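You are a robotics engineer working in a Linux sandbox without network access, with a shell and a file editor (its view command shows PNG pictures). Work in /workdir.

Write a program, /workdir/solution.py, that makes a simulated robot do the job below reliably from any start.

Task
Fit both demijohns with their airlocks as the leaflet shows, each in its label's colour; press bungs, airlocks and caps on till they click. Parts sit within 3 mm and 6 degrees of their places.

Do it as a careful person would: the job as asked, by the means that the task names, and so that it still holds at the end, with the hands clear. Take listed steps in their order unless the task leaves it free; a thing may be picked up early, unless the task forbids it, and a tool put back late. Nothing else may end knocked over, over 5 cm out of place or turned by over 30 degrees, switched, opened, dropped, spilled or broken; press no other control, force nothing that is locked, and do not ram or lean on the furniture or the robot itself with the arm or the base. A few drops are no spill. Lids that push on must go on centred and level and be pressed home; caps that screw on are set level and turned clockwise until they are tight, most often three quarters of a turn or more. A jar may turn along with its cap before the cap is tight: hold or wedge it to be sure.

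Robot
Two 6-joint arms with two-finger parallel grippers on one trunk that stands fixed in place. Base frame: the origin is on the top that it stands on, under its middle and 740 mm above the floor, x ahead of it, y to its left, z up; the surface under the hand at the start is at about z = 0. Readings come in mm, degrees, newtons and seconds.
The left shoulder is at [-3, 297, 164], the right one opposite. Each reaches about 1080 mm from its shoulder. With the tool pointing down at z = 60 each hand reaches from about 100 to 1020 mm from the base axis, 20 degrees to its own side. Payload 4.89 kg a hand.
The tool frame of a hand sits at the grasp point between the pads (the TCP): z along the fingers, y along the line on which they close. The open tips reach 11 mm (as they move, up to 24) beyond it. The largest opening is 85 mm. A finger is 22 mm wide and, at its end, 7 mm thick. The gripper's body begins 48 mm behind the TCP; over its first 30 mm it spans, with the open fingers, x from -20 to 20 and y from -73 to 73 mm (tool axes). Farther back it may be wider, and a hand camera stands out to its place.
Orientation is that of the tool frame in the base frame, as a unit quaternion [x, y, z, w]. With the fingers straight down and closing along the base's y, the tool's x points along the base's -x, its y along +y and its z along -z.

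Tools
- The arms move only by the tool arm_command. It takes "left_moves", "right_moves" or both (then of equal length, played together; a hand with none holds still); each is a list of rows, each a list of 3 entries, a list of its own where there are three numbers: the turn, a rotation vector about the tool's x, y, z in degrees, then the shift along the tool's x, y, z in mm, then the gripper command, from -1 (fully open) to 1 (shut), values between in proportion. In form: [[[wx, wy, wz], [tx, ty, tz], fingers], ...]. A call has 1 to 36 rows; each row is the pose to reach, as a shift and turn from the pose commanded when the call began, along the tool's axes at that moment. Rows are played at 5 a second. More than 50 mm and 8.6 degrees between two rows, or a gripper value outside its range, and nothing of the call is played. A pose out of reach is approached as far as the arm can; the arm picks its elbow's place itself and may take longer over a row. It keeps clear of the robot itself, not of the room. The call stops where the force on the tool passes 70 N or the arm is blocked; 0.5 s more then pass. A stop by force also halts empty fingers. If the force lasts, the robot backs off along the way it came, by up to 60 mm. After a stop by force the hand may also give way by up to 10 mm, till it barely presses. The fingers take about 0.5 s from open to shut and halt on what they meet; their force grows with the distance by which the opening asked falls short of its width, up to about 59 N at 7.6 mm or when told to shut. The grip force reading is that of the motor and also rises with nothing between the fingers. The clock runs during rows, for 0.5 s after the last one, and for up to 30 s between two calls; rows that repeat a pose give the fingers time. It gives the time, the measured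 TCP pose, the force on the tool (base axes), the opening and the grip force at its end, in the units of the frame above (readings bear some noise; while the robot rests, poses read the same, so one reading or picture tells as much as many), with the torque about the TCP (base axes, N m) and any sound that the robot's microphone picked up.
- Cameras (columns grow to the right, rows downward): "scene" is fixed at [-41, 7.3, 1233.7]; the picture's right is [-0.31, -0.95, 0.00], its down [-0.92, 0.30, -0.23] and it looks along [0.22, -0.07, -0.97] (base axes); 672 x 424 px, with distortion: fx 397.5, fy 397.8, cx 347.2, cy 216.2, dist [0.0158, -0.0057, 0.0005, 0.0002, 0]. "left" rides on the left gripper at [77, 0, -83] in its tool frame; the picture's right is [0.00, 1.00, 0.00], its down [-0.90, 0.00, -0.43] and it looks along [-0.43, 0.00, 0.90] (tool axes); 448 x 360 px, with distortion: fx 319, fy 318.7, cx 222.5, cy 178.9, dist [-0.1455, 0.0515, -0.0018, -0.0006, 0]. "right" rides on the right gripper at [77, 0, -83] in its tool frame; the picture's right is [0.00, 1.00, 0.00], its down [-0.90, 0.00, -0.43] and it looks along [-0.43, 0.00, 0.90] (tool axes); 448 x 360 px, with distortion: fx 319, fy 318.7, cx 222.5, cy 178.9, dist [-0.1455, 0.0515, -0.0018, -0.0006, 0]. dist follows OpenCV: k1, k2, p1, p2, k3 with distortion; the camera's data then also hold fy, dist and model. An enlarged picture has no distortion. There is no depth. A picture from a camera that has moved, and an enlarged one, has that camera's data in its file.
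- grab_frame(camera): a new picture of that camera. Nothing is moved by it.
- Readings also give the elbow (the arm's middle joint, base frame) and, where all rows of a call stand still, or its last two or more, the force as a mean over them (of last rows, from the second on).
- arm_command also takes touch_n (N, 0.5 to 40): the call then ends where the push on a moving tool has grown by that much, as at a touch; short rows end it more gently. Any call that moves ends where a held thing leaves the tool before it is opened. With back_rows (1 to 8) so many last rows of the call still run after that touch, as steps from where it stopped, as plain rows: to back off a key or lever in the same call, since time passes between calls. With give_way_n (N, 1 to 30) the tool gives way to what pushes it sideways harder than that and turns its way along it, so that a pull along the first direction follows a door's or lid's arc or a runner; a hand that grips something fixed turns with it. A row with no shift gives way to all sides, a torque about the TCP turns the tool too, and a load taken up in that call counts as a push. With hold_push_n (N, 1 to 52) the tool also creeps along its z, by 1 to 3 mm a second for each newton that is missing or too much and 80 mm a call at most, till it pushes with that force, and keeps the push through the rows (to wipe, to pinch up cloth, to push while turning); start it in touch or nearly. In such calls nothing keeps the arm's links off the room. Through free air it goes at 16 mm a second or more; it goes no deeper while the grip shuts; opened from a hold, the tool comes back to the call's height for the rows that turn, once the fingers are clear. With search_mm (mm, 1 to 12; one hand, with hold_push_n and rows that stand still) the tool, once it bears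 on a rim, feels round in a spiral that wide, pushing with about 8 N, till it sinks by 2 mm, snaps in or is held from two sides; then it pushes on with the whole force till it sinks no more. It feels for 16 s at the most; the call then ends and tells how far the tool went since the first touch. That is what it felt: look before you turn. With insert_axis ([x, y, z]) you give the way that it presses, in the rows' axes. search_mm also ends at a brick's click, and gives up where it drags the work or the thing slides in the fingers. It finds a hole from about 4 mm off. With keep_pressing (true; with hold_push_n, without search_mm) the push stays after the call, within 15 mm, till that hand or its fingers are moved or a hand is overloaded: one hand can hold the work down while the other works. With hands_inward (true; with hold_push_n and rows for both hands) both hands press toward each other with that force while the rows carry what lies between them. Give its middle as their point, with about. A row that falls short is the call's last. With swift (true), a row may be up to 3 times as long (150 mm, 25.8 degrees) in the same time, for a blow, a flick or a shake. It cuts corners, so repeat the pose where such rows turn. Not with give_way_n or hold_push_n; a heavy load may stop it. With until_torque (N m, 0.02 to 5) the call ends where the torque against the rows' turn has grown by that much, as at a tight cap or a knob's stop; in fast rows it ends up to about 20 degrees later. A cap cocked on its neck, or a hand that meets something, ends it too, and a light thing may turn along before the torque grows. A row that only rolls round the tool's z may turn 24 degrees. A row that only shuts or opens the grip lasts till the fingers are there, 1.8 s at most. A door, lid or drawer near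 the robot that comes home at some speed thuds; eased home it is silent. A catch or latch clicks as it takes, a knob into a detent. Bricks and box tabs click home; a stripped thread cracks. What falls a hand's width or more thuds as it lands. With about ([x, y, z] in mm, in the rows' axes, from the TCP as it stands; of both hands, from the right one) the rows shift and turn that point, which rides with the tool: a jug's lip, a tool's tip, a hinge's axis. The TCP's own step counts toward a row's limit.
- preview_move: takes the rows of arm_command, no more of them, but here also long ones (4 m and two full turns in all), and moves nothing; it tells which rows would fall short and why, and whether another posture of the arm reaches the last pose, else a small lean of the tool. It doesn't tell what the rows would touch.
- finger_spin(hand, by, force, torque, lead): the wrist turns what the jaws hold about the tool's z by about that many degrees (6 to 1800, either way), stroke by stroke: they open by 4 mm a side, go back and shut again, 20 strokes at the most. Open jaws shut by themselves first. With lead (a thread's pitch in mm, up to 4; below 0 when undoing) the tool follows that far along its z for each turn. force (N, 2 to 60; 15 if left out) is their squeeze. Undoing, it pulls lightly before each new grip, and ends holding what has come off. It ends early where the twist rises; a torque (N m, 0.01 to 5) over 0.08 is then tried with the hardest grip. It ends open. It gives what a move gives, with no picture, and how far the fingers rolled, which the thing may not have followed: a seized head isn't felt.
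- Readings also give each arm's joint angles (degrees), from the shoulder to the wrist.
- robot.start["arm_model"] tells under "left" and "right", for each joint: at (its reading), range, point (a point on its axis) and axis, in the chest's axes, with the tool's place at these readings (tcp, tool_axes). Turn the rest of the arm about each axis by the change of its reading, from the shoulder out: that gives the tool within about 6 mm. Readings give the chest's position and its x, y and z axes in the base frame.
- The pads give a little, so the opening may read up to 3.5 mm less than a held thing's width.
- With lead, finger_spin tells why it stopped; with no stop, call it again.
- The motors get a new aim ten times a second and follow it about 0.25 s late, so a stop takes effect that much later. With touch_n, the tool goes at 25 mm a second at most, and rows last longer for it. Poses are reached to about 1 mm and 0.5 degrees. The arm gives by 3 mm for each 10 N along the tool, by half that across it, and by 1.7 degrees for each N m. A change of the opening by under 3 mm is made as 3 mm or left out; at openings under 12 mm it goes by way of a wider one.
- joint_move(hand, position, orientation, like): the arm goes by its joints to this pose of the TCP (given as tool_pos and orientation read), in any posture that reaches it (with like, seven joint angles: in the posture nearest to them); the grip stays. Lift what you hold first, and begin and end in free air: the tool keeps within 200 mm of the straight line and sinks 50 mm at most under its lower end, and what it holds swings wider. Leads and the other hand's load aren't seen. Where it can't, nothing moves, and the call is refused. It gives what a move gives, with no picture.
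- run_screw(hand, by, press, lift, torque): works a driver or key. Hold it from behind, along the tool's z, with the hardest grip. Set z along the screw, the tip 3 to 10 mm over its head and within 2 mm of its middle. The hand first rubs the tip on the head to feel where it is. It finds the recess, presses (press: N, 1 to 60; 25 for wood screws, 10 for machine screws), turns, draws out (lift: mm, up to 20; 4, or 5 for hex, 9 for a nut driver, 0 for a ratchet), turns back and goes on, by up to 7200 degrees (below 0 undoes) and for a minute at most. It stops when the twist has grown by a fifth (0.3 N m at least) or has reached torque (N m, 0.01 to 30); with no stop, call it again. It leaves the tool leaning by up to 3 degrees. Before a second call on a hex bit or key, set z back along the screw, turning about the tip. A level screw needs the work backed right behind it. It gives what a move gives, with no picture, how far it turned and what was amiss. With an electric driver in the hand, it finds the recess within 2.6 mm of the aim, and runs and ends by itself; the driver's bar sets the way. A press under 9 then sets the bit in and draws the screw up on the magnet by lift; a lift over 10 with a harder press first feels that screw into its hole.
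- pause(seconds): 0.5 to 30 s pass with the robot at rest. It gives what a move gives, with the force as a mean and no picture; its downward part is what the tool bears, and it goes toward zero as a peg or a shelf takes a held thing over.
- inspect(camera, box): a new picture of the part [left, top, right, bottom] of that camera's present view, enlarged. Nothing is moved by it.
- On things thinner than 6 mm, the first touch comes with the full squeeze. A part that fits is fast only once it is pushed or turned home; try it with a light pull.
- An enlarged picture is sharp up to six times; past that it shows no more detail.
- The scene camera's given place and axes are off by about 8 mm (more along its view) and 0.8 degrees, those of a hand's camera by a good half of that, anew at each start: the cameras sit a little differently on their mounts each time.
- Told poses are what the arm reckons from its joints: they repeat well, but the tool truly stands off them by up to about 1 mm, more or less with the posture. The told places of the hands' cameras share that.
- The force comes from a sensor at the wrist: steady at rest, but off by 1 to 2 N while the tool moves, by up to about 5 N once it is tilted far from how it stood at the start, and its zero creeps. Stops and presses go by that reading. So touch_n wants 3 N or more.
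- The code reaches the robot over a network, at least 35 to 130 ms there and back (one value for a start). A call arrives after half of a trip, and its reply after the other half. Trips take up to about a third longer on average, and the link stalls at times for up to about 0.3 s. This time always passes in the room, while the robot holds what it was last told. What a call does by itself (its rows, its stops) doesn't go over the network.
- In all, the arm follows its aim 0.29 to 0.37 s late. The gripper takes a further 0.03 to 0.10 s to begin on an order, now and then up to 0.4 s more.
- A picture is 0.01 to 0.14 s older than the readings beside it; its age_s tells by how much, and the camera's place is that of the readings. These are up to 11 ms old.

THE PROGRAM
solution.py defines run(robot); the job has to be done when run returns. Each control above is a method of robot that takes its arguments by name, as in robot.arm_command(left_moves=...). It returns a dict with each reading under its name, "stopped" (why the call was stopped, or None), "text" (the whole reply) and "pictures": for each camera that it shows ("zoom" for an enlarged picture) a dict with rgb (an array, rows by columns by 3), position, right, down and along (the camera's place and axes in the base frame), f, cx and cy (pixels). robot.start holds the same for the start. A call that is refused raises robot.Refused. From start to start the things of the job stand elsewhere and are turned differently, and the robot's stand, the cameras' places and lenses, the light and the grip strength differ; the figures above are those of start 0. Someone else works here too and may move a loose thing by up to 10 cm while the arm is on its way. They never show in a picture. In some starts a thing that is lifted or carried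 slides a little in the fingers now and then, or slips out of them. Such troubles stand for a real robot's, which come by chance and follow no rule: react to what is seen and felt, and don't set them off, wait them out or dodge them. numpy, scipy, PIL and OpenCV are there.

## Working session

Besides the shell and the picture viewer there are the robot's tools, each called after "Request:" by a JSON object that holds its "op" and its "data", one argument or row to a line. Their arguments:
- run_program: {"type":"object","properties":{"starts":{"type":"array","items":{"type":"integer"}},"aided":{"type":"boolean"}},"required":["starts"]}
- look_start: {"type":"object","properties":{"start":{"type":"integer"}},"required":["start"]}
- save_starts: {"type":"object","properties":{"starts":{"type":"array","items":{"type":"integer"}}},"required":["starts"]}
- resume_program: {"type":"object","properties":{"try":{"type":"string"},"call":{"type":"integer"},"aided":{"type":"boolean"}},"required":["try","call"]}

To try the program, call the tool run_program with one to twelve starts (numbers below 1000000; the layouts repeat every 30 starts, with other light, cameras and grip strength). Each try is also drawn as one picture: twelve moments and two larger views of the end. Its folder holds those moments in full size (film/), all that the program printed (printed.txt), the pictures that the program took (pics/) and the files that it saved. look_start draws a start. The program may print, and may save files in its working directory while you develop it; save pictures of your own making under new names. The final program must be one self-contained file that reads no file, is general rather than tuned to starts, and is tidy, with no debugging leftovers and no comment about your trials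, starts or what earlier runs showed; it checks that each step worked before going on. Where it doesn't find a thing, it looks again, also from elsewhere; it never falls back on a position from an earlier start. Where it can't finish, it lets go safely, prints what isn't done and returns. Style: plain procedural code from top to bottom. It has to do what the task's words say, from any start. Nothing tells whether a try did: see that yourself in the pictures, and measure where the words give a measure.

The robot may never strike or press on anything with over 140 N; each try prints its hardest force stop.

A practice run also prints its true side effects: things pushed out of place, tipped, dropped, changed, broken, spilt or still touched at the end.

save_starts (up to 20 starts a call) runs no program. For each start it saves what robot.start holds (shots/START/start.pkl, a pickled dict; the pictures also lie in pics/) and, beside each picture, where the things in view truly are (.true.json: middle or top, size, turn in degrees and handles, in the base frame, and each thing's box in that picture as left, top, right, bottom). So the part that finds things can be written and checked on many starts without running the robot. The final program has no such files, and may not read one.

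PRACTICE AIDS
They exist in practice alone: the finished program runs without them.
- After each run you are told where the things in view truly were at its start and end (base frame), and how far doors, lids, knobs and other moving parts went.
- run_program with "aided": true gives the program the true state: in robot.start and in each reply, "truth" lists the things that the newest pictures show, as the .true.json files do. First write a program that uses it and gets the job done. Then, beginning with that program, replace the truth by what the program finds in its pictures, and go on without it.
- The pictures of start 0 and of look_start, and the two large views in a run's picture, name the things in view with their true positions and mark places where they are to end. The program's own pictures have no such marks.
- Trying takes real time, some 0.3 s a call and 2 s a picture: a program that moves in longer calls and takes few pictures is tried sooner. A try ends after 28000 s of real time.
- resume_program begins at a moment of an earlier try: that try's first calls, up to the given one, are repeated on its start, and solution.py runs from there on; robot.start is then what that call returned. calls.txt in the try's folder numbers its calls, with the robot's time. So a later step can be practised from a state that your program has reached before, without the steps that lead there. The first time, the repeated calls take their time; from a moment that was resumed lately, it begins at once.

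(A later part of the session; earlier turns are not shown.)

```bash
cd /workdir; ls; wc -l src/*.py; cat src/p9_job.py
```

```text
dev
kin0.py
mont.py
pics
runs
shots
solution.py
src
src_v1
src_v2
start0
  149 src/p1_arm.py
  141 src/p2_room.py
  121 src/p3_move.py
  136 src/p4_camera.py
  227 src/p5_parts.py
  154 src/p6_bench.py
  296 src/p7_search.py
  259 src/p8_grasp.py
  397 src/p9_job.py
 1880 total


# ---------------------------------------------------------------- handling the parts
# A hold is a plan that has been carried out as far as the grasp: its grip is kept up to date from then on.

PRESS_OPENING = {"bung": 14, "airlock": 28, "cap": 20}
SEATED_WITHIN = {"bung": 8, "airlock": 6, "cup": 3, "cap": 5.5}


def holding(job, hold):
    return hold["rule"]["squeeze"] + 1.2 < job["reading"][hold["hand"] + "_grip_width"] < hold["rule"]["width"] + 2.5


def squared(grip):
    """A grip as the shutting fingers leave it: the part midway between them, its axis across or along theirs."""
    if abs(grip[1, 2]) > 0.7:
        return make_pose(turn([90, 0, 0]), grip[:3, 3] * [1, 0, 1])
    return make_pose(turn([0, np.degrees(np.arctan2(grip[0, 2], grip[2, 2])), 0]), grip[:3, 3] * [1, 0, 1])


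def still_there(job, hand, part):
    """Looks at a part from where the hand is and brings its pose up to date; False if it has moved."""
    kind, colour, place = part["kind"], part["colour"], part["pose"][:3, 3]
    picture = zoom_on(job, hand, place, 130)
    if (place[2] > 100 or blocked_share(picture["pose"][:3, 3], place, standing_solids(job), []) > 0.35
            or match([picture], kind, colour, part["pose"])[1][0] < 100):
        return True
    seen = False
    if kind != "cup":
        pose = refine([picture], kind, colour, part["pose"], np.eye(3)[:2], UP, 0.3)
        seen = explained([picture], kind, colour, pose) > 0.25
    if not seen:
        share, pose = fit_edges([picture], kind, part["pose"], 3 * np.eye(3)[:2], 4 * UP)
        seen = share > (0.25 if kind == "cup" else 0.4)
    distance, angle = apart(pose, part["pose"])
    if not seen or distance > 5 or angle > 7:
        return False
    part["pose"] = pose
    return True


def seen_in_hand(picture, part, grip):
    """Where near a grip the part shows between the fingers, and whether that is plainly not at that grip.

    Glare can wash its colour out, so its edges have to agree."""
    kind, colour, tool = part["kind"], part["colour"], picture["tool"]
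    slides, pivot, expected = tool[:3, [0, 2]].T, tool[:3, 1], tool @ grip
    steps = level_grid([-15, -15], [16, 16], 1.5, 0).reshape(-1, 3)
    guesses = [best_shift([picture], kind, colour, make_pose(turn(angle * pivot) @ expected[:3, :3], expected[:3, 3]),
                          steps[:, :2] @ slides, 4 * np.linalg.norm(steps, axis=1) + 1.5 * abs(angle))
               for angle in range(-36, 37, 9)]
    pose = refine([picture], kind, colour, max(guesses, key=lambda guess: guess[0])[1], slides, pivot, 0.3)
    moved = explained([picture], kind, colour, pose) - explained([picture], kind, colour, expected) > 0.13
    if moved:
        new, old = (fit_edges([picture], kind, place, 1.5 * slides, 3 * pivot)[0] for place in (pose, expected))
        moved = new > old - 0.05
    return np.linalg.inv(tool) @ pose, moved


def has_slid(job, hold):
    """Compares the held part with how it looked when it was grasped; True, with the grip put right, if it has slid.

    The white cup shows too faintly for that: a slide of it is felt at its seat."""
    if hold["rule"]["kind"] == "cup":
        return False
    picture = zoom_on(job, hold["hand"], (tool_pose(job, hold["hand"]) @ hold["grip"])[:3, 3], 120)
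    looks, moved = seen_in_hand(picture, hold["part"], hold.get("looks", hold["grip"]))
    slid = moved and "looks" in hold
    if slid:
        hold["grip"] = squared(looks @ np.linalg.inv(hold["looks"]) @ hold["grip"])
    if slid or "looks" not in hold:
        hold["looks"] = looks
    return slid


def move_to(job, hand, tool, opening, other_joints=PARKED):
    """Takes the empty hand to a pose by a clear way, with its fingers at this opening."""
    job["opening"][hand] = opening
    if not reach(job, hand, joints_for(hand, tool)[0], other_joints):
        return False
    if abs(job["reading"][hand + "_grip_width"] - opening) > 2:
        set_fingers(job, hand, opening)
    return True


def follow(job, hand, path, **options):
    """Moves the hand straight from pose to pose; True if it got to the last one."""
    corners = [tool_pose(job, hand)] + list(path)
    poses = [pose for a, b in zip(corners, corners[1:]) for pose in straight(a, b, 15)]
    return play(job, hand, poses + poses[-1:], **options) and apart(tool_pose(job, hand), path[-1])[0] < 3


def back_off(job, hand, tool):
    """Draws the hand back from a pose on the bench, along the way that it came."""
    for _ in range(3):
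        path = [pose for pose in bench_path(tool)[:0:-1] if pose[2, 3] > tool_pose(job, hand)[2, 3] + 3]
        if follow(job, hand, path + bench_path(tool)[:1]) or not lost_hold(job):
            return


def pick_up(job, part, plan):
    """Takes a part as planned and lifts it; the hold, or None."""
    hand, hold = plan["hand"], None
    on_part = np.linalg.inv(part["pose"]) @ plan["tool"]
    job["parts"].append(part)
    if not move_to(job, hand, bench_path(plan["tool"])[0], plan["opening"], plan["other_joints"]):
        job["failed"].append(plan)
        return None
    forget(job, part)
    if not still_there(job, hand, part):
        return None
    tool = part["pose"] @ on_part
    arrived = follow(job, hand, bench_path(tool)[1:], touch_n=6)
    there = still_there(job, hand, part)
    if there and arrived:
        set_fingers(job, hand, plan["rule"]["squeeze"])
        if holding(job, plan):
            hold = dict(plan, part=part, grip=squared(np.linalg.inv(tool_pose(job, hand)) @ part["pose"]))
            has_slid(job, hold)
        else:
            set_fingers(job, hand, plan["opening"])
    if there and hold is None:
        job["failed"].append(plan)
    back_off(job, hand, tool)
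    return hold if hold is not None and holding(job, hold) else None


def push_clear(job, part):
    """Slides a part that is hemmed in along the bench with the shut fingertips; about where it then is, or None."""
    plan = plan_push(job, part)
    if plan is None:
        return None
    hand, other_joints, tool, stroke = plan
    job["parts"].append(part)
    over = move_to(job, hand, bench_path(tool)[0], 0, other_joints)
    forget(job, part)
    if not over:
        return None
    end = tool
    if follow(job, hand, bench_path(tool)[1:], touch_n=6):
        glide(job, hand, shifted(tool, stroke), step=5, touch_n=8)
        end = tool_pose(job, hand)
    back_off(job, hand, end)
    return part["pose"][:3, 3] + end[:3, 3] - tool[:3, 3]


def carry(job, hold, goal_options, path_to):
    """Takes a held part to the start of the path to one of its goals; the tool pose of that goal, or None."""
    hand = hold["hand"]
    has_slid(job, hold)
    for _ in range(4):
        options = goal_options(hold)
        if not options:
            break
        starts = joints_for(hand, [path_to(tool)[0] for _, tool in options])
        order = np.argsort([cost for cost, _ in options] + joint_cost(starts, joints_now(job, hand)) / 25)
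        for k in order[:4]:
            arrived = travel(job, hand, starts[k], load_of(hold))
            if arrived or not holding(job, hold):
                break
        if not (arrived and holding(job, hold)):
            break
        if not has_slid(job, hold):
            return options[k][1]
    return None


def lower(job, hand, tool, gently, beyond):
    """Lowers the hand till it touches, at most a little beyond a pose; how far above that pose it halted."""
    if glide(job, hand, shifted(tool, gently * UP), touch_n=8):
        glide(job, hand, shifted(tool, -beyond * UP), step=3, touch_n=4)
    return tool_pose(job, hand)[2, 3] - tool[2, 3]


def rise(job, hand, height):
    goal = shifted(tool_pose(job, hand), height * UP)
    for _ in range(3):
        if glide(job, hand, goal, step=15) or not lost_hold(job):
            return


def put_down(job, hold):
    """Lays a held part down at an open place on the bench, and lets go."""
    hand = hold["hand"]
    for _ in range(3):
        tool = carry(job, hold, lambda hold: spare_options(job, hold) or upright_options(job, hold), bench_path)
        if tool is not None or not holding(job, hold):
            break
        rise(job, hand, 40)
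    if not holding(job, hold):
        return
    if tool is None:
        tool = shifted(tool_pose(job, hand), -(tool_pose(job, hand) @ hold["grip"])[2, 3] * UP)
    else:
        follow(job, hand, bench_path(tool)[1:-2], touch_n=8)
    lower(job, hand, tool, 20, 8)
    tool = tool_pose(job, hand)
    set_fingers(job, hand, hold["rule"]["width"] + 12)
    back_off(job, hand, tool)


def set_on_seat(job, hold, seat):
    """Sets a held part onto its seat and lets go; True if it was felt to go on, else it stays in the hand."""
    hand, kind = hold["hand"], hold["rule"]["kind"]
    for _ in range(1 if kind == "cup" else 3):
        tool = carry(job, hold, lambda hold: seat_options(job, hold, seat), seat_path)
        if tool is None:
            break
        glide(job, hand, seat_path(tool)[0])
        above = lower(job, hand, tool, 36, 4)
        if above > SEATED_WITHIN[kind] and kind != "cup" and holding(job, hold):
            play(job, hand, [tool_pose(job, hand)] * 3, hold_push_n=9, search_mm=5, insert_axis=(-tool[2, :3]).tolist())
            above = tool_pose(job, hand)[2, 3] - tool[2, 3]
        seated = above < SEATED_WITHIN[kind] and holding(job, hold)
        if seated or not holding(job, hold):
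            set_fingers(job, hand, hold["rule"]["width"] + 12)
        rise(job, hand, 75 - above)
        if not holding(job, hold):
            return seated
    return False


def come_over(job, hand, place, opening, headings):
    """Brings the fingertips, pointing down, over a place; the tool pose at which they would reach it, or None."""
    tools = [make_pose(turn([0, 0, heading]) @ FINGERS_DOWN, place + tip_reach(opening) * UP) for heading in headings]
    costs = path_costs(job, hand, [seat_path(shifted(tool, 10 * UP)) for tool in tools], opening, None, PARKED, 4)
    costs += joint_cost(joints_for(hand, tools), joints_now(job, hand)) / 25
    for k in np.argsort(costs)[:3]:
        if np.isfinite(costs[k]) and move_to(job, hand, shifted(tools[k], 60 * UP), opening):
            return tools[k]
    return None


def press_home(job, hand, kind, seat):
    """Presses a part down with the fingertips, harder by degrees, till it clicks.

    Gives how far it then stands above its seat, or None if it isn't there."""
    above = None
    for _ in range(2):
        tool = come_over(job, hand, apply(seat, HULLS[kind][-1][2] * UP), PRESS_OPENING[kind], range(0, 360, 15))
        if tool is None:
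            break
        above = lower(job, hand, tool, 16, 4)
        for force in (10, 18, 26, 34, 42, 50):
            if (job["clicked"] and above < 2.5) or not -3 < above < 20:
                break
            play(job, hand, [tool_pose(job, hand)] * 6, hold_push_n=force)
            above = tool_pose(job, hand)[2, 3] - tool[2, 3]
        rise(job, hand, 50)
        if above < -3:
            return None
        if job["clicked"] and above < 2.5:
            break
    return above


def cup_offset(job, hand, neck):
    """How far the cup's top stands off the airlock's middle, from straight above.

    None if it doesn't show, or if the dark mouth of the tube that it has to cover does."""
    rim = neck + AIRLOCK_RIM * UP
    picture = look_down(job, rim, [hand])
    if picture is None:
        return None
    rim, _ = circles_centre(picture, rim, 15, 19)
    top, plainness = circles_centre(picture, rim + (CUP_TOP - AIRLOCK_RIM) * UP, 9.3, 11.2)
    middle = project(picture, rim - 12 * UP + np.vstack([RIM * radius for radius in (0.5, 1.2, 2, 3, 4, 5)]))
    dark, light = np.percentile(sample(cv2.GaussianBlur(picture["rgb"].mean(2), (0, 0), 1.5) + 8, middle), [15, 85])
    return (top - rim) * [1, 1, 0] if plainness > 0.1 and dark > 0.7 * light else None


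def cap_offset(job, hand, neck):
    """How far a cap on the airlock stands off its middle, from straight above; None if the cup shows instead."""
    top = neck + (SEATS["cap"] + 9) * UP
    picture = look_down(job, top, [hand])
    if picture is None or circles_centre(picture, neck + CUP_TOP * UP, 9.3, 11.2)[1] > 0.1:
        return None
    return circles_centre(picture, top, 19.8, 22.3, within=16)[0] - top


def centre_cup(job, hand, neck):
    """Feels with the shut fingertips that the cup is down in the airlock, and slides it to the middle.

    Gives 0 if it is inside, how far it stands above its seat if it is stuck, or None if it isn't there."""
    for attempt in range(7):
        offset = cup_offset(job, hand, neck)
        stroke = np.zeros(3) if offset is None else -unit(offset) * min(np.linalg.norm(offset), 4)
        sliding = np.linalg.norm(stroke) > 1.5
        if attempt and not sliding:
            break
        headings = heading_of(stroke) + np.array([0, 180, 20, -20, 160, 200]) if sliding else range(0, 360, 15)
        tool = come_over(job, hand, neck + CUP_TOP * UP - stroke / 2, 0, headings)
        if tool is None:
            break
        glide(job, hand, shifted(tool, 5 * UP), touch_n=5)
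        above = tool_pose(job, hand)[2, 3] - tool[2, 3]
        if sliding and above < 8:
            glide(job, hand, shifted(tool, -3 * UP), step=1.2, touch_n=3)
            start = tool_pose(job, hand)
            goal = shifted(start, stroke)
            play(job, hand, [start] * 2 + straight(start, goal, 1) + [goal] * 2, hold_push_n=5)
        rise(job, hand, 50)
        if above > 13:
            return above
    return None if offset is None else 0.0


# ---------------------------------------------------------------- the job

def finish(job, hand, part, colour, seated):
    """Brings a part that was left at its seat home; True if it is home.

    One that stands proud of its seat or beside it is listed as loose again, to be taken off."""
    kind, neck = part["kind"], job["measured"][colour, hand]
    if kind == "cap" and not seated:
        offset = cap_offset(job, hand, neck)
        if offset is None:
            return False
        if np.linalg.norm(offset) > 3:
            job["parts"].append(dict(part, pose=shifted(seat_pose(neck, kind), offset + 5 * UP)))
            return False
    job["fitted"][colour].append(kind)
    above = centre_cup(job, hand, neck) if kind == "cup" else press_home(job, hand, kind, seat_pose(neck, kind))
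    if above is not None and above < 2.5:
        return True
    job["fitted"][colour].pop()
    if above is not None:
        job["parts"].append(dict(part, pose=shifted(seat_pose(neck, kind), above * UP)))
    return False


def fit(job, kind, colour):
    """Fits one part to the demijohn of this colour; False if that couldn't be done."""
    last_seen, pushes = None, 0
    for _ in range(14):
        seat = seat_pose(job["necks"][colour], kind)
        part = min(search(job, kind, colour, last_seen), key=lambda part: apart(part["pose"], seat)[0], default=None)
        if part is None:
            return False
        forget(job, part)
        last_seen = part["pose"][:3, 3]
        plan = choose_plan(job, part, seat)
        if (plan is None or plan["cost"] > HEMMED_IN) and last_seen[2] < 60 and pushes < 3:
            pushes += 1
            pushed_to = push_clear(job, part)
            if pushed_to is not None:
                last_seen = pushed_to
                continue
        if plan is None:
            job["barren"].append({"place": last_seen, "colour": part["colour"] or "white"})
            continue
        hand = plan["hand"]
        neck = measure_neck(job, colour, hand)
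        if neck is None:
            return False
        hold, seated = pick_up(job, part, plan), False
        if hold is not None:
            job["clicked"] = False
            seated = plan["direct"] and set_on_seat(job, hold, seat_pose(neck, kind))
            if holding(job, hold):
                put_down(job, hold)
            last_seen = (tool_pose(job, hand) @ hold["grip"])[:3, 3]
        if np.linalg.norm((last_seen - neck)[:2]) < 50 and finish(job, hand, part, colour, seated):
            return True
    return False


def park(job):
    for hand in HANDS + HANDS[:1]:
        job["opening"][hand] = 85
        travel(job, hand, PARKED)


def new_job(robot):
    """All that the program knows and keeps track of."""
    job = {"robot": robot, "reading": robot.start, "clicked": False, "rng": np.random.default_rng(0),
           "opening": dict.fromkeys(HANDS, 85), "fix": dict.fromkeys(HANDS, np.eye(4)), "wood": dict.fromkeys(HANDS),
           "wall": NEAREST_BACK_WALL, "tall": [UNSEEN], "low": [], "parts": [], "spots": [], "barren": [],
           "necks": {}, "measured": {}, "failed": [], "trail": {hand: [PARKED] for hand in HANDS},
           "fitted": {colour: [] for colour in COLOURS}}
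    job["lens"] = {hand: as_picture(job, hand, robot.start["pictures"][hand]) for hand in HANDS}
    job["mount"] = {hand: np.linalg.inv(tool_pose(job, hand)) @ job["lens"][hand]["told"] for hand in HANDS}
    return job


def run(robot):
    job = new_job(robot)
    park(job)
    if learn_bench(job) and read_labels(job):
        examine_spots(job, [named(kind, colour) for kind in STEPS for colour in COLOURS], 14)
        for step, colour in itertools.product(range(len(STEPS)), COLOURS):
            if len(job["fitted"][colour]) == step:
                fit(job, STEPS[step], colour)
    park(job)
    undone = [f"{kind} on the {colour} demijohn" for kind in STEPS for colour in COLOURS
              if kind not in job["fitted"][colour]]
    print("Not done: " + ", ".join(undone) if undone else "Both demijohns are fitted.")
```

```bash
cd /workdir; cat src/p1_arm.py; ls dev; cat dev/tail.py; cat dev/odd.sh; ls -d tries/* 2>/dev/null | tail -30
```

```text
import itertools

import cv2
import numpy as np
from scipy import ndimage
from scipy.optimize import least_squares
from scipy.spatial.transform import Rotation

HANDS = ("left", "right")
UP = np.array([0.0, 0.0, 1.0])


# ---------------------------------------------------------------- poses

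def unit(v):
    v = np.asarray(v, float)
    return v / np.maximum(np.linalg.norm(v, axis=-1, keepdims=True), 1e-9)


def turn(rotvec):
    return Rotation.from_rotvec(rotvec, degrees=True).as_matrix()


def turn_of(axes):
    return Rotation.from_matrix(axes).as_rotvec(degrees=True)


def angle_between(a, b):
    return np.degrees(np.arccos(np.clip(unit(a) @ unit(b), -1, 1)))


def heading_of(v):
    return np.degrees(np.arctan2(v[1], v[0]))


def make_pose(axes, place):
    pose = np.eye(4)
    pose[:3, :3], pose[:3, 3] = axes, place
    return pose


def pose_along(place, axis):
    """A pose at place whose z is axis; its y is level where the axis isn't upright."""
    z = unit(axis)
    y = unit(np.cross(UP if abs(z[2]) < 0.95 else [-1.0, 0, 0], z))
    return make_pose(np.c_[np.cross(y, z), y, z], place)


def shifted(pose, by):
    return make_pose(pose[:3, :3], pose[:3, 3] + by)


def apply(pose, points):
    return np.asarray(points, float) @ pose[:3, :3].T + pose[:3, 3]


def between(a, b, share):
    swing = turn(turn_of(a[:3, :3].T @ b[:3, :3]) * share)
    return make_pose(a[:3, :3] @ swing, a[:3, 3] + share * (b[:3, 3] - a[:3, 3]))


def apart(a, b):
    """Distance in mm and angle in degrees between two poses."""
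    return np.linalg.norm(a[:3, 3] - b[:3, 3]), np.linalg.norm(turn_of(a[:3, :3].T @ b[:3, :3]))


def ring(count):
    angles = np.arange(count) * 2 * np.pi / count
    return np.c_[np.cos(angles), np.sin(angles), 0 * angles]


# ---------------------------------------------------------------- the arms
# The figures are the right arm's; the left one is its mirror image.

ARM_FOOT = np.array([60.0, -420.0, 164.0])
UPPER_ARM, FOREARM, WRIST_SIDE, WRIST_LINK, WRIST_TO_TCP = 425.0, 392.0, 134.0, 100.0, 242.0
TOOL_AT_ZERO = np.array([[-1.0, 0, 0], [0, 0, 1], [0, 1, 0]])
MIRROR = np.diag([1.0, -1, 1, 1])
JOINT_LOW = np.array([-165.0, -90, 15, -62, 14, -171])
JOINT_HIGH = np.array([165.0, 105, 161, 268, 165, 171])
PARKED = np.array([-35.0, -22, 92, 70, 90, 0])


def skeleton(hand, joints):
    """For rows of joint angles: the tool poses, and the links as (one end, other end, radius)."""
    q = np.radians(np.atleast_2d(joints))
    swing = Rotation.from_euler("z", q[:, :1]).as_matrix()
    out, side = swing[:, :, 0], swing[:, :, 1]
    pitch = q[:, 1] + q[:, 2] - q[:, 3]
    upper, fore, link = (np.sin(a)[:, None] * out + np.cos(a)[:, None] * UP
                         for a in (q[:, 1], q[:, 1] + q[:, 2], pitch + np.pi / 2))
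    foot = np.tile(ARM_FOOT, (len(q), 1))
    elbow = foot + UPPER_ARM * upper
    wrist = elbow + FOREARM * fore
    centre = wrist + WRIST_SIDE * side + WRIST_LINK * link
    tools = np.tile(np.eye(4), (len(q), 1, 1))
    bend = Rotation.from_euler("YXY", np.c_[pitch, -q[:, 4], q[:, 5]]).as_matrix()
    tools[:, :3, :3] = swing @ bend @ TOOL_AT_ZERO
    tools[:, :3, 3] = centre + WRIST_TO_TCP * tools[:, :3, 2]
    links = {"foot": (foot - 164 * UP, foot + 8 * UP, 74),
             "shoulder": (foot + 38 * side, foot + 158 * side, 62),
             "upper": (foot + 138 * side, elbow + 138 * side, 52),
             "elbow": (elbow + 20 * side, elbow + 150 * side, 60),
             "fore": (elbow + 7 * side, wrist + 7 * side, 42),
             "wrist": (wrist - 13 * side, wrist + 127 * side, 44),
             "link": (centre - 120 * link, centre, 42)}
    if hand == "left":
        tools = MIRROR @ tools @ MIRROR
        links = {name: (a * [1, -1, 1], b * [1, -1, 1], r) for name, (a, b, r) in links.items()}
    return tools, links


def joints_for(hand, poses):
    """Joint angles (elbow up, wrist unflipped) for rows of tool poses."""
    poses = np.asarray(poses).reshape(-1, 4, 4)
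    if hand == "left":
        poses = MIRROR @ poses @ MIRROR
    centre = poses[:, :3, 3] - WRIST_TO_TCP * poses[:, :3, 2] - ARM_FOOT
    span = np.maximum(np.hypot(centre[:, 0], centre[:, 1]), WRIST_SIDE)
    swing = np.arctan2(centre[:, 1], centre[:, 0]) - np.arcsin(WRIST_SIDE / span)
    bend = Rotation.from_euler("z", -swing[:, None]).as_matrix() @ poses[:, :3, :3] @ TOOL_AT_ZERO.T
    pitch = np.arctan2(-bend[:, 0, 1], -bend[:, 2, 1])
    out = np.sqrt(span ** 2 - WRIST_SIDE ** 2) - WRIST_LINK * np.cos(pitch)
    up = centre[:, 2] + WRIST_LINK * np.sin(pitch)
    fold = (out ** 2 + up ** 2 - UPPER_ARM ** 2 - FOREARM ** 2) / (2 * UPPER_ARM * FOREARM)
    elbow = np.arccos(np.clip(fold, -1, 1))
    lean = np.arctan2(out, up) - np.arctan2(FOREARM * np.sin(elbow), UPPER_ARM + FOREARM * np.cos(elbow))
    q = np.degrees(np.c_[swing, lean, elbow, lean + elbow - pitch, np.arccos(np.clip(bend[:, 1, 1], -1, 1)),
                         np.arctan2(-bend[:, 1, 0], bend[:, 1, 2])])
    middle = (JOINT_LOW + JOINT_HIGH) / 2
    return (q - middle + 180) % 360 + middle - 180


def tip_reach(opening):
    """How far the fingertips stand beyond the TCP at this opening."""
    return np.sqrt(57.5 ** 2 - (opening / 2 - 5.5) ** 2) - 33


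def hand_balls(opening):
    """The hand as balls (x, y, z, radius with its margin) in the tool frame."""
    tip, y = tip_reach(opening), opening / 2
    finger = [(x, y + 3.5, tip - back, 4.7) for x in (-7.5, 0, 7.5) for back in (3.5, 13, 23, 33)]
    finger += [(0, y + 8, tip - back, 8) for back in (14, 26, 38)]
    finger += [(x, y + 19, tip - 46, 14) for x in (-6, 6)]
    finger += [(x, y / 2 + 10, tip / 2 - 58, 12) for x in (-9, 9)]
    finger += [(0, y / 2 + 39, tip - 66, 19), (0, 56, -80, 21), (0, 17, -68, 24)]
    body = [(0, 0, z, 44) for z in (-112, -140, -170, -205, -242, -268)]
    body += [(85, 0, -100, 25), (55, 0, -114, 14), (-44, 0, -102, 28)]
    return np.array(finger + [(x, -y, z, r) for x, y, z, r in finger] + body, float)
base.py
brief.sh
c1.py
c2.py
e1.py
e2.py
ed.py
edit1.py
edit2.py
edit3.py
edit4.py
edit5.py
edit6.py
ex1.py
ex10.py
ex11.py
ex12.py
ex2.py
ex3.py
ex4.py
ex5.py
ex5b.py
ex6.py
ex7.py
ex7h.py
ex8.py
ex9.py
g1.py
g2.py
g3.py
g4.py
g5.py
g6.py
g7.py
geo.py
kin.py
lib.py
mk.sh
odd.sh
r1.py
r2.py
r3.py
r4.py
r5.py
r6.py
recs.pkl
s1.py
s2.py
show.py
story.sh
stress.py
stress2.py
t1.py
t10.py
t11.py
t12.py
t2.py
t3.py
t4.py
t5.py
t6.py
t7.py
t8.py
t9.py
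tail.py
v1.py
v2.py
v3.py
v4.py
v5.py
v6.py
v7.py
w1.py
w2.py
x1.py
x10.py
x11.py
x12.py
x13.py
x14.py
x2.py
x3.py
x4.py
x5.py
x6.py
x7.py
x8.py
x9.py


# ================================================================ DEV ONLY
import pickle, time, traceback, functools
np.set_printoptions(precision=1, suppress=True, linewidth=200)
DEV = {"depth": 0, "truth": {}, "pics": [], "job": None, "events": []}

def _t(job): return f"[{job['reading']['clock']:6.1f}]" if job else ""
_LOG = open("log.txt", "w")
def _say(*a): print(_t(DEV["job"]), " " * DEV["depth"], *a, file=_LOG, flush=True)
def _axis(p): return f"{p[:3,3]} tilt {angle_between(p[:3,2],UP):.0f} hd {np.degrees(np.arctan2(p[1,2],p[0,2])):.0f}"
def _truth(kind, colour, place, fresh=True):
    name = {"cup": "bubble cup", "cap": f"{colour} airlock cap"}.get(kind, f"{colour} {kind}")
    ts = [t for t in DEV.get("last", []) if t["name"] == name]
    if not ts: return "T?"
    t = min(ts, key=lambda t: np.linalg.norm(np.array(t["centre"]) - place))
    return f"err {place - np.array(t['centre'])} Ttilt {t['tilt']}"

_call = call
def call(job, name, **arguments):
    DEV["job"] = job; DEV["n"] = DEV.get("n", 0) + 1
    p0 = {h: np.array(job["reading"][h + "_tool_pos"]) for h in HANDS}
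    reply = _call(job, name, **arguments)
    if "truth" in reply: DEV["last"] = reply["truth"]
    heard = [l for l in reply["text"].splitlines() if l.startswith(("heard", "felt", "search"))]
    st = reply.get("stopped")
    if (st and "as much as was asked" not in st and "search_mm" not in arguments) or heard: _say("!! call", DEV["n"], (st or "")[:110], heard)
    far = [l[55:] for l in reply["text"].splitlines() if "out of reach" in l]
    if far: _say("!! FAR", DEV["n"], far)
    if "search_mm" in arguments:
        h = "left" if "left_moves" in arguments else "right"
        _say("SEARCH", np.array(reply[h + "_tool_pos"]) - p0[h], (st or "")[30:70])
    return reply

_take = take
def take(job, hand, box_px=None):
    p = _take(job, hand, box_px); p["n"] = DEV["n"]; p["truth"] = DEV.get("last"); p["ctx"] = list(DEV.get("stack", [])); DEV["pics"].append(p)
    for q in DEV["pics"][-30:-12]: q.pop("tints", None); q.pop("unhidden", None); q.pop("edges", None)
    return p

def _wrap(name, after=None, before=None):
    f = globals()[name]
    @functools.wraps(f)
    def g(*a, **k):
        if before: _say(name, ">", before(*a, **k))
        DEV["depth"] += 1; DEV.setdefault("stack", []).append(name); t0 = time.process_time()
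        try: r = f(*a, **k)
        finally: DEV["depth"] -= 1; DEV["stack"].pop()
        if after:
            s = after(r, *a, **k)
            if s is not None: _say(name, s, f"#{DEV.get('n')} cpu {time.process_time()-t0:.1f}")
        return r
    globals()[name] = g

def _last_pic(**k): DEV["pics"][-1].update(k)
def _m(kind, colour, pose):
    g, a = match(DEV["pics"][-1:], kind, colour, pose); _last_pic(fit=(kind, colour, pose)); return f"m {g[0]/max(a[0],1):.2f}/{a[0]:.0f}"
def _rec(r, job, pictures, place, tint):
    pictures[0]["rec"] = dict(ns=[p["n"] for p in pictures], place=place, tint=tint, parts=[dict(q) for q in job["parts"]], low=list(job["low"]), found=r and dict(r))
    if r is None: return f"NONE at {place} {tint} ({len(pictures)} pics)"
    g, a = match(pictures, r["kind"], r["colour"], r["pose"])
    for p in pictures: p["fit"] = (r["kind"], r["colour"], r["pose"])
    return f"{r['colour']} {r['kind']} {_axis(r['pose'])} m {np.round(g/a*100)} {_truth(r['kind'], r['colour'], r['pose'][:3,3])}"
def _grip(g): return None if g is None else f"{g[:3,3]} pitch {(180-np.degrees(np.arctan2(g[0,2],g[2,2]))+180)%360-180:.1f}"
_sih = seen_in_hand
def seen_in_hand(picture, part, grip):
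    r = _sih(picture, part, grip); DEV["gain"] = r[1]; return r
def _slid(r, job, hold):
    hand, part = hold["hand"], hold["part"]
    if part["kind"] == "cup": return None
    pose = tool_pose(job, hand) @ hold["grip"]; _last_pic(fit=(part["kind"], part["colour"], pose))
    return f"{'SLID' if r else 'ok'} gain {DEV['gain']:.2f} {_grip(hold['grip'])} w {job['reading'][hand + '_grip_width']} tilt {angle_between(pose[:3,2],UP):.0f} {_truth(part['kind'], part['colour'], pose[:3,3])}"
_wrap("learn_bench", lambda r, job: f"{r} necks {job.get('unlabelled')} low {[s['pose'][:2,3] for s in job['low']]} spots {len(job['spots'])}")
_wrap("calibrate", lambda r, *a: "NONE" if r is None else None)
_wrap("label_tints", lambda r, *a: f"{r}")
_wrap("read_labels", lambda r, job: f"{r} {job['necks']}")
_wrap("recognise", _rec)
_wrap("find_mouth", lambda r, job, part, p: f"{_axis(part['pose'])} {_truth(part['kind'], part['colour'], part['pose'][:3,3])} votes {np.round(DEV.pop('votes', []), 2).tolist()}")
_wrap("mouth_vote", lambda r, p, kind, pose: (DEV.setdefault("votes", []).append(r), p.update(fit=(kind, None, pose)), None)[2])
_wrap("search", lambda r, job, kind, colour, near: None if r else "NOT FOUND")
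_wrap("note_loose_things", lambda r, job, p: f"spots {len(job['spots'])}")
_wrap("look_at", lambda r, job, place, *a, **k: f"NONE {place}" if r is None else None)
_wrap("travel", lambda r, job, hand, goal, load=None: None if r else f"FAILED {hand} {goal} from {joints_now(job, hand)}")
_wrap("circles_centre", lambda r, p, guess, i, o, **k: (p.setdefault("circles", []).append((r[0], i, o)), f"{r[0]} d {r[0]-guess} plain {r[1]:.2f} r{i}")[1])
_wrap("choose_plan", lambda r, job, part, seat: "NONE" if r is None else f"{r['hand']} w{r['rule']['width']} cost {r['cost']:.1f} direct {r['direct']} grip {_grip(r['grip'])} open {r['opening']} lean {angle_between(r['tool'][:3,2],-UP):.0f} park {r['other_joints'][0]}")
_wrap("still_there", lambda r, job, hand, part: f"{r} {_axis(part['pose'])} {_m(part['kind'], part['colour'], part['pose'])} {_truth(part['kind'], part['colour'], part['pose'][:3,3])}")
_wrap("has_slid", _slid)
_wrap("set_fingers", lambda r, job, hand, o: f"GRIP {o} w {job['reading'][hand + '_grip_width']} gf {job['reading'][hand + '_finger_force']}" if DEV["stack"][-1:] == ["pick_up"] and job["reading"][hand + "_grip_width"] < 43 and o in (32, 29, 15, 35, 3, 31) else None)
_wrap("follow", lambda r, job, hand, path, **k: None if r else f"SHORT {tool_pose(job, hand)[:3,3] - path[-1][:3,3]} {job['reading'][hand + '_contact_force']}")
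_wrap("pick_up", lambda r, *a: "NONE" if r is None else None)
_wrap("lower", lambda r, job, hand, tool, *a: f"above {r:.1f} w {job['reading'][hand + '_grip_width']} F {job['reading'][hand + '_contact_force']}")
_wrap("put_down", lambda r, *a: "done", lambda *a: "")
_wrap("set_on_seat", lambda r, job, hold, seat: "STILL HELD" if holding(job, hold) else None)
_wrap("press_home", lambda r, job, hand, kind, seat: f"{r}")
_wrap("cup_offset", lambda r, job, hand, neck: f"{r} {_truth('cup', None, neck + 43 * UP + (0 if r is None else r))}")
_wrap("cap_offset", lambda r, *a: f"CAPLOOK {r}")
_wrap("plan_push", lambda r, *a: "NONE" if r is None else f"PUSH {r[0]} park {r[1][0]} at {r[2][:3,3]} z {r[2][:3,2]} stroke {r[3]}")
_wrap("push_clear", lambda r, *a: f"PUSHED {r}")
_wrap("centre_cup", lambda r, *a: f"{r}")
_wrap("fit", lambda r, job, kind, colour: f"=== {colour} {kind} {r}", lambda job, kind, colour: f"{colour} {kind}")

def _verdict(robot, job):
    truth = robot.grab_frame(camera="scene").get("truth")
    if truth is None or not job["necks"]: return
    out = []
    for colour, neck in job["necks"].items():
        for kind in STEPS:
            name = {"cup": "bubble cup", "cap": f"{colour} airlock cap"}.get(kind, f"{colour} {kind}")
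            true_neck = np.array([round((neck[0] - 20) / 50) * 50 + 20, round((neck[1] - 5) / 10) * 10 + 5, 198])
            ts = [(np.linalg.norm(np.array(t["centre"]) - true_neck - SEATS[kind] * UP), t["tilt"]) for t in truth if t["name"] == name]
            if not ts: out.append(f"{colour} {kind} unseen")
            elif min(ts)[0] > 2.9 or min(ts)[1] > 5: out.append(f"{colour} {kind} OFF {min(ts)[0]:.1f} tilt {min(ts)[1]}")
    _say("VERDICT", out or "all within")

_run = run
def run(robot):
    try: _run(robot)
    except Exception: traceback.print_exc(); print(traceback.format_exc())
    finally:
        job = DEV["job"]
        _verdict(robot, job)
        for p in DEV["pics"]:
            p.pop("tints", None); p.pop("unhidden", None); p.pop("edges", None)
            if p["wood"] is None: p["wood"] = job["wood"][p["hand"]]; p["pose"] = p["told"] @ job["fix"][p["hand"]]
        pickle.dump({"pics": DEV["pics"], "job": {k: v for k, v in job.items() if k not in ("robot", "reading")}}, open("dump.pkl", "wb"))
        print("calls", DEV.get("n"), "pics", len(DEV["pics"]), "cpu", round(time.process_time()), "clock", job["reading"]["clock"], "MB", __import__("resource").getrusage(0).ru_maxrss // 1024)
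for d in /workdir/runs/$1_start*; do echo "== $(basename $d) snaps $(grep -c 'snap' $d/log.txt) $(head -1 $d/printed.txt | cut -c1-60) $(grep -o 'VERDICT.*' $d/log.txt)"; grep -E "PUSH|CAPLOOK|FAILED|SHORT|NONE|NOT FOUND|STILL|FAR|SLID|force on|blocked|thud|FORCED|put_down done|press_home None|centre_cup None|note_loose|still_there False" $d/log.txt | sed 1d | grep -v "pick_up NONE" | sed -E 's/ +/ /g; s/\[ /[/g; s/ cpu [0-9.]+//; s/; the commanded.*\[/ [/; s/stopped in row//; s/the held thing left the tool/LEFT/' | cut -c1-${2:-110} | head -${3:-10}; done
```

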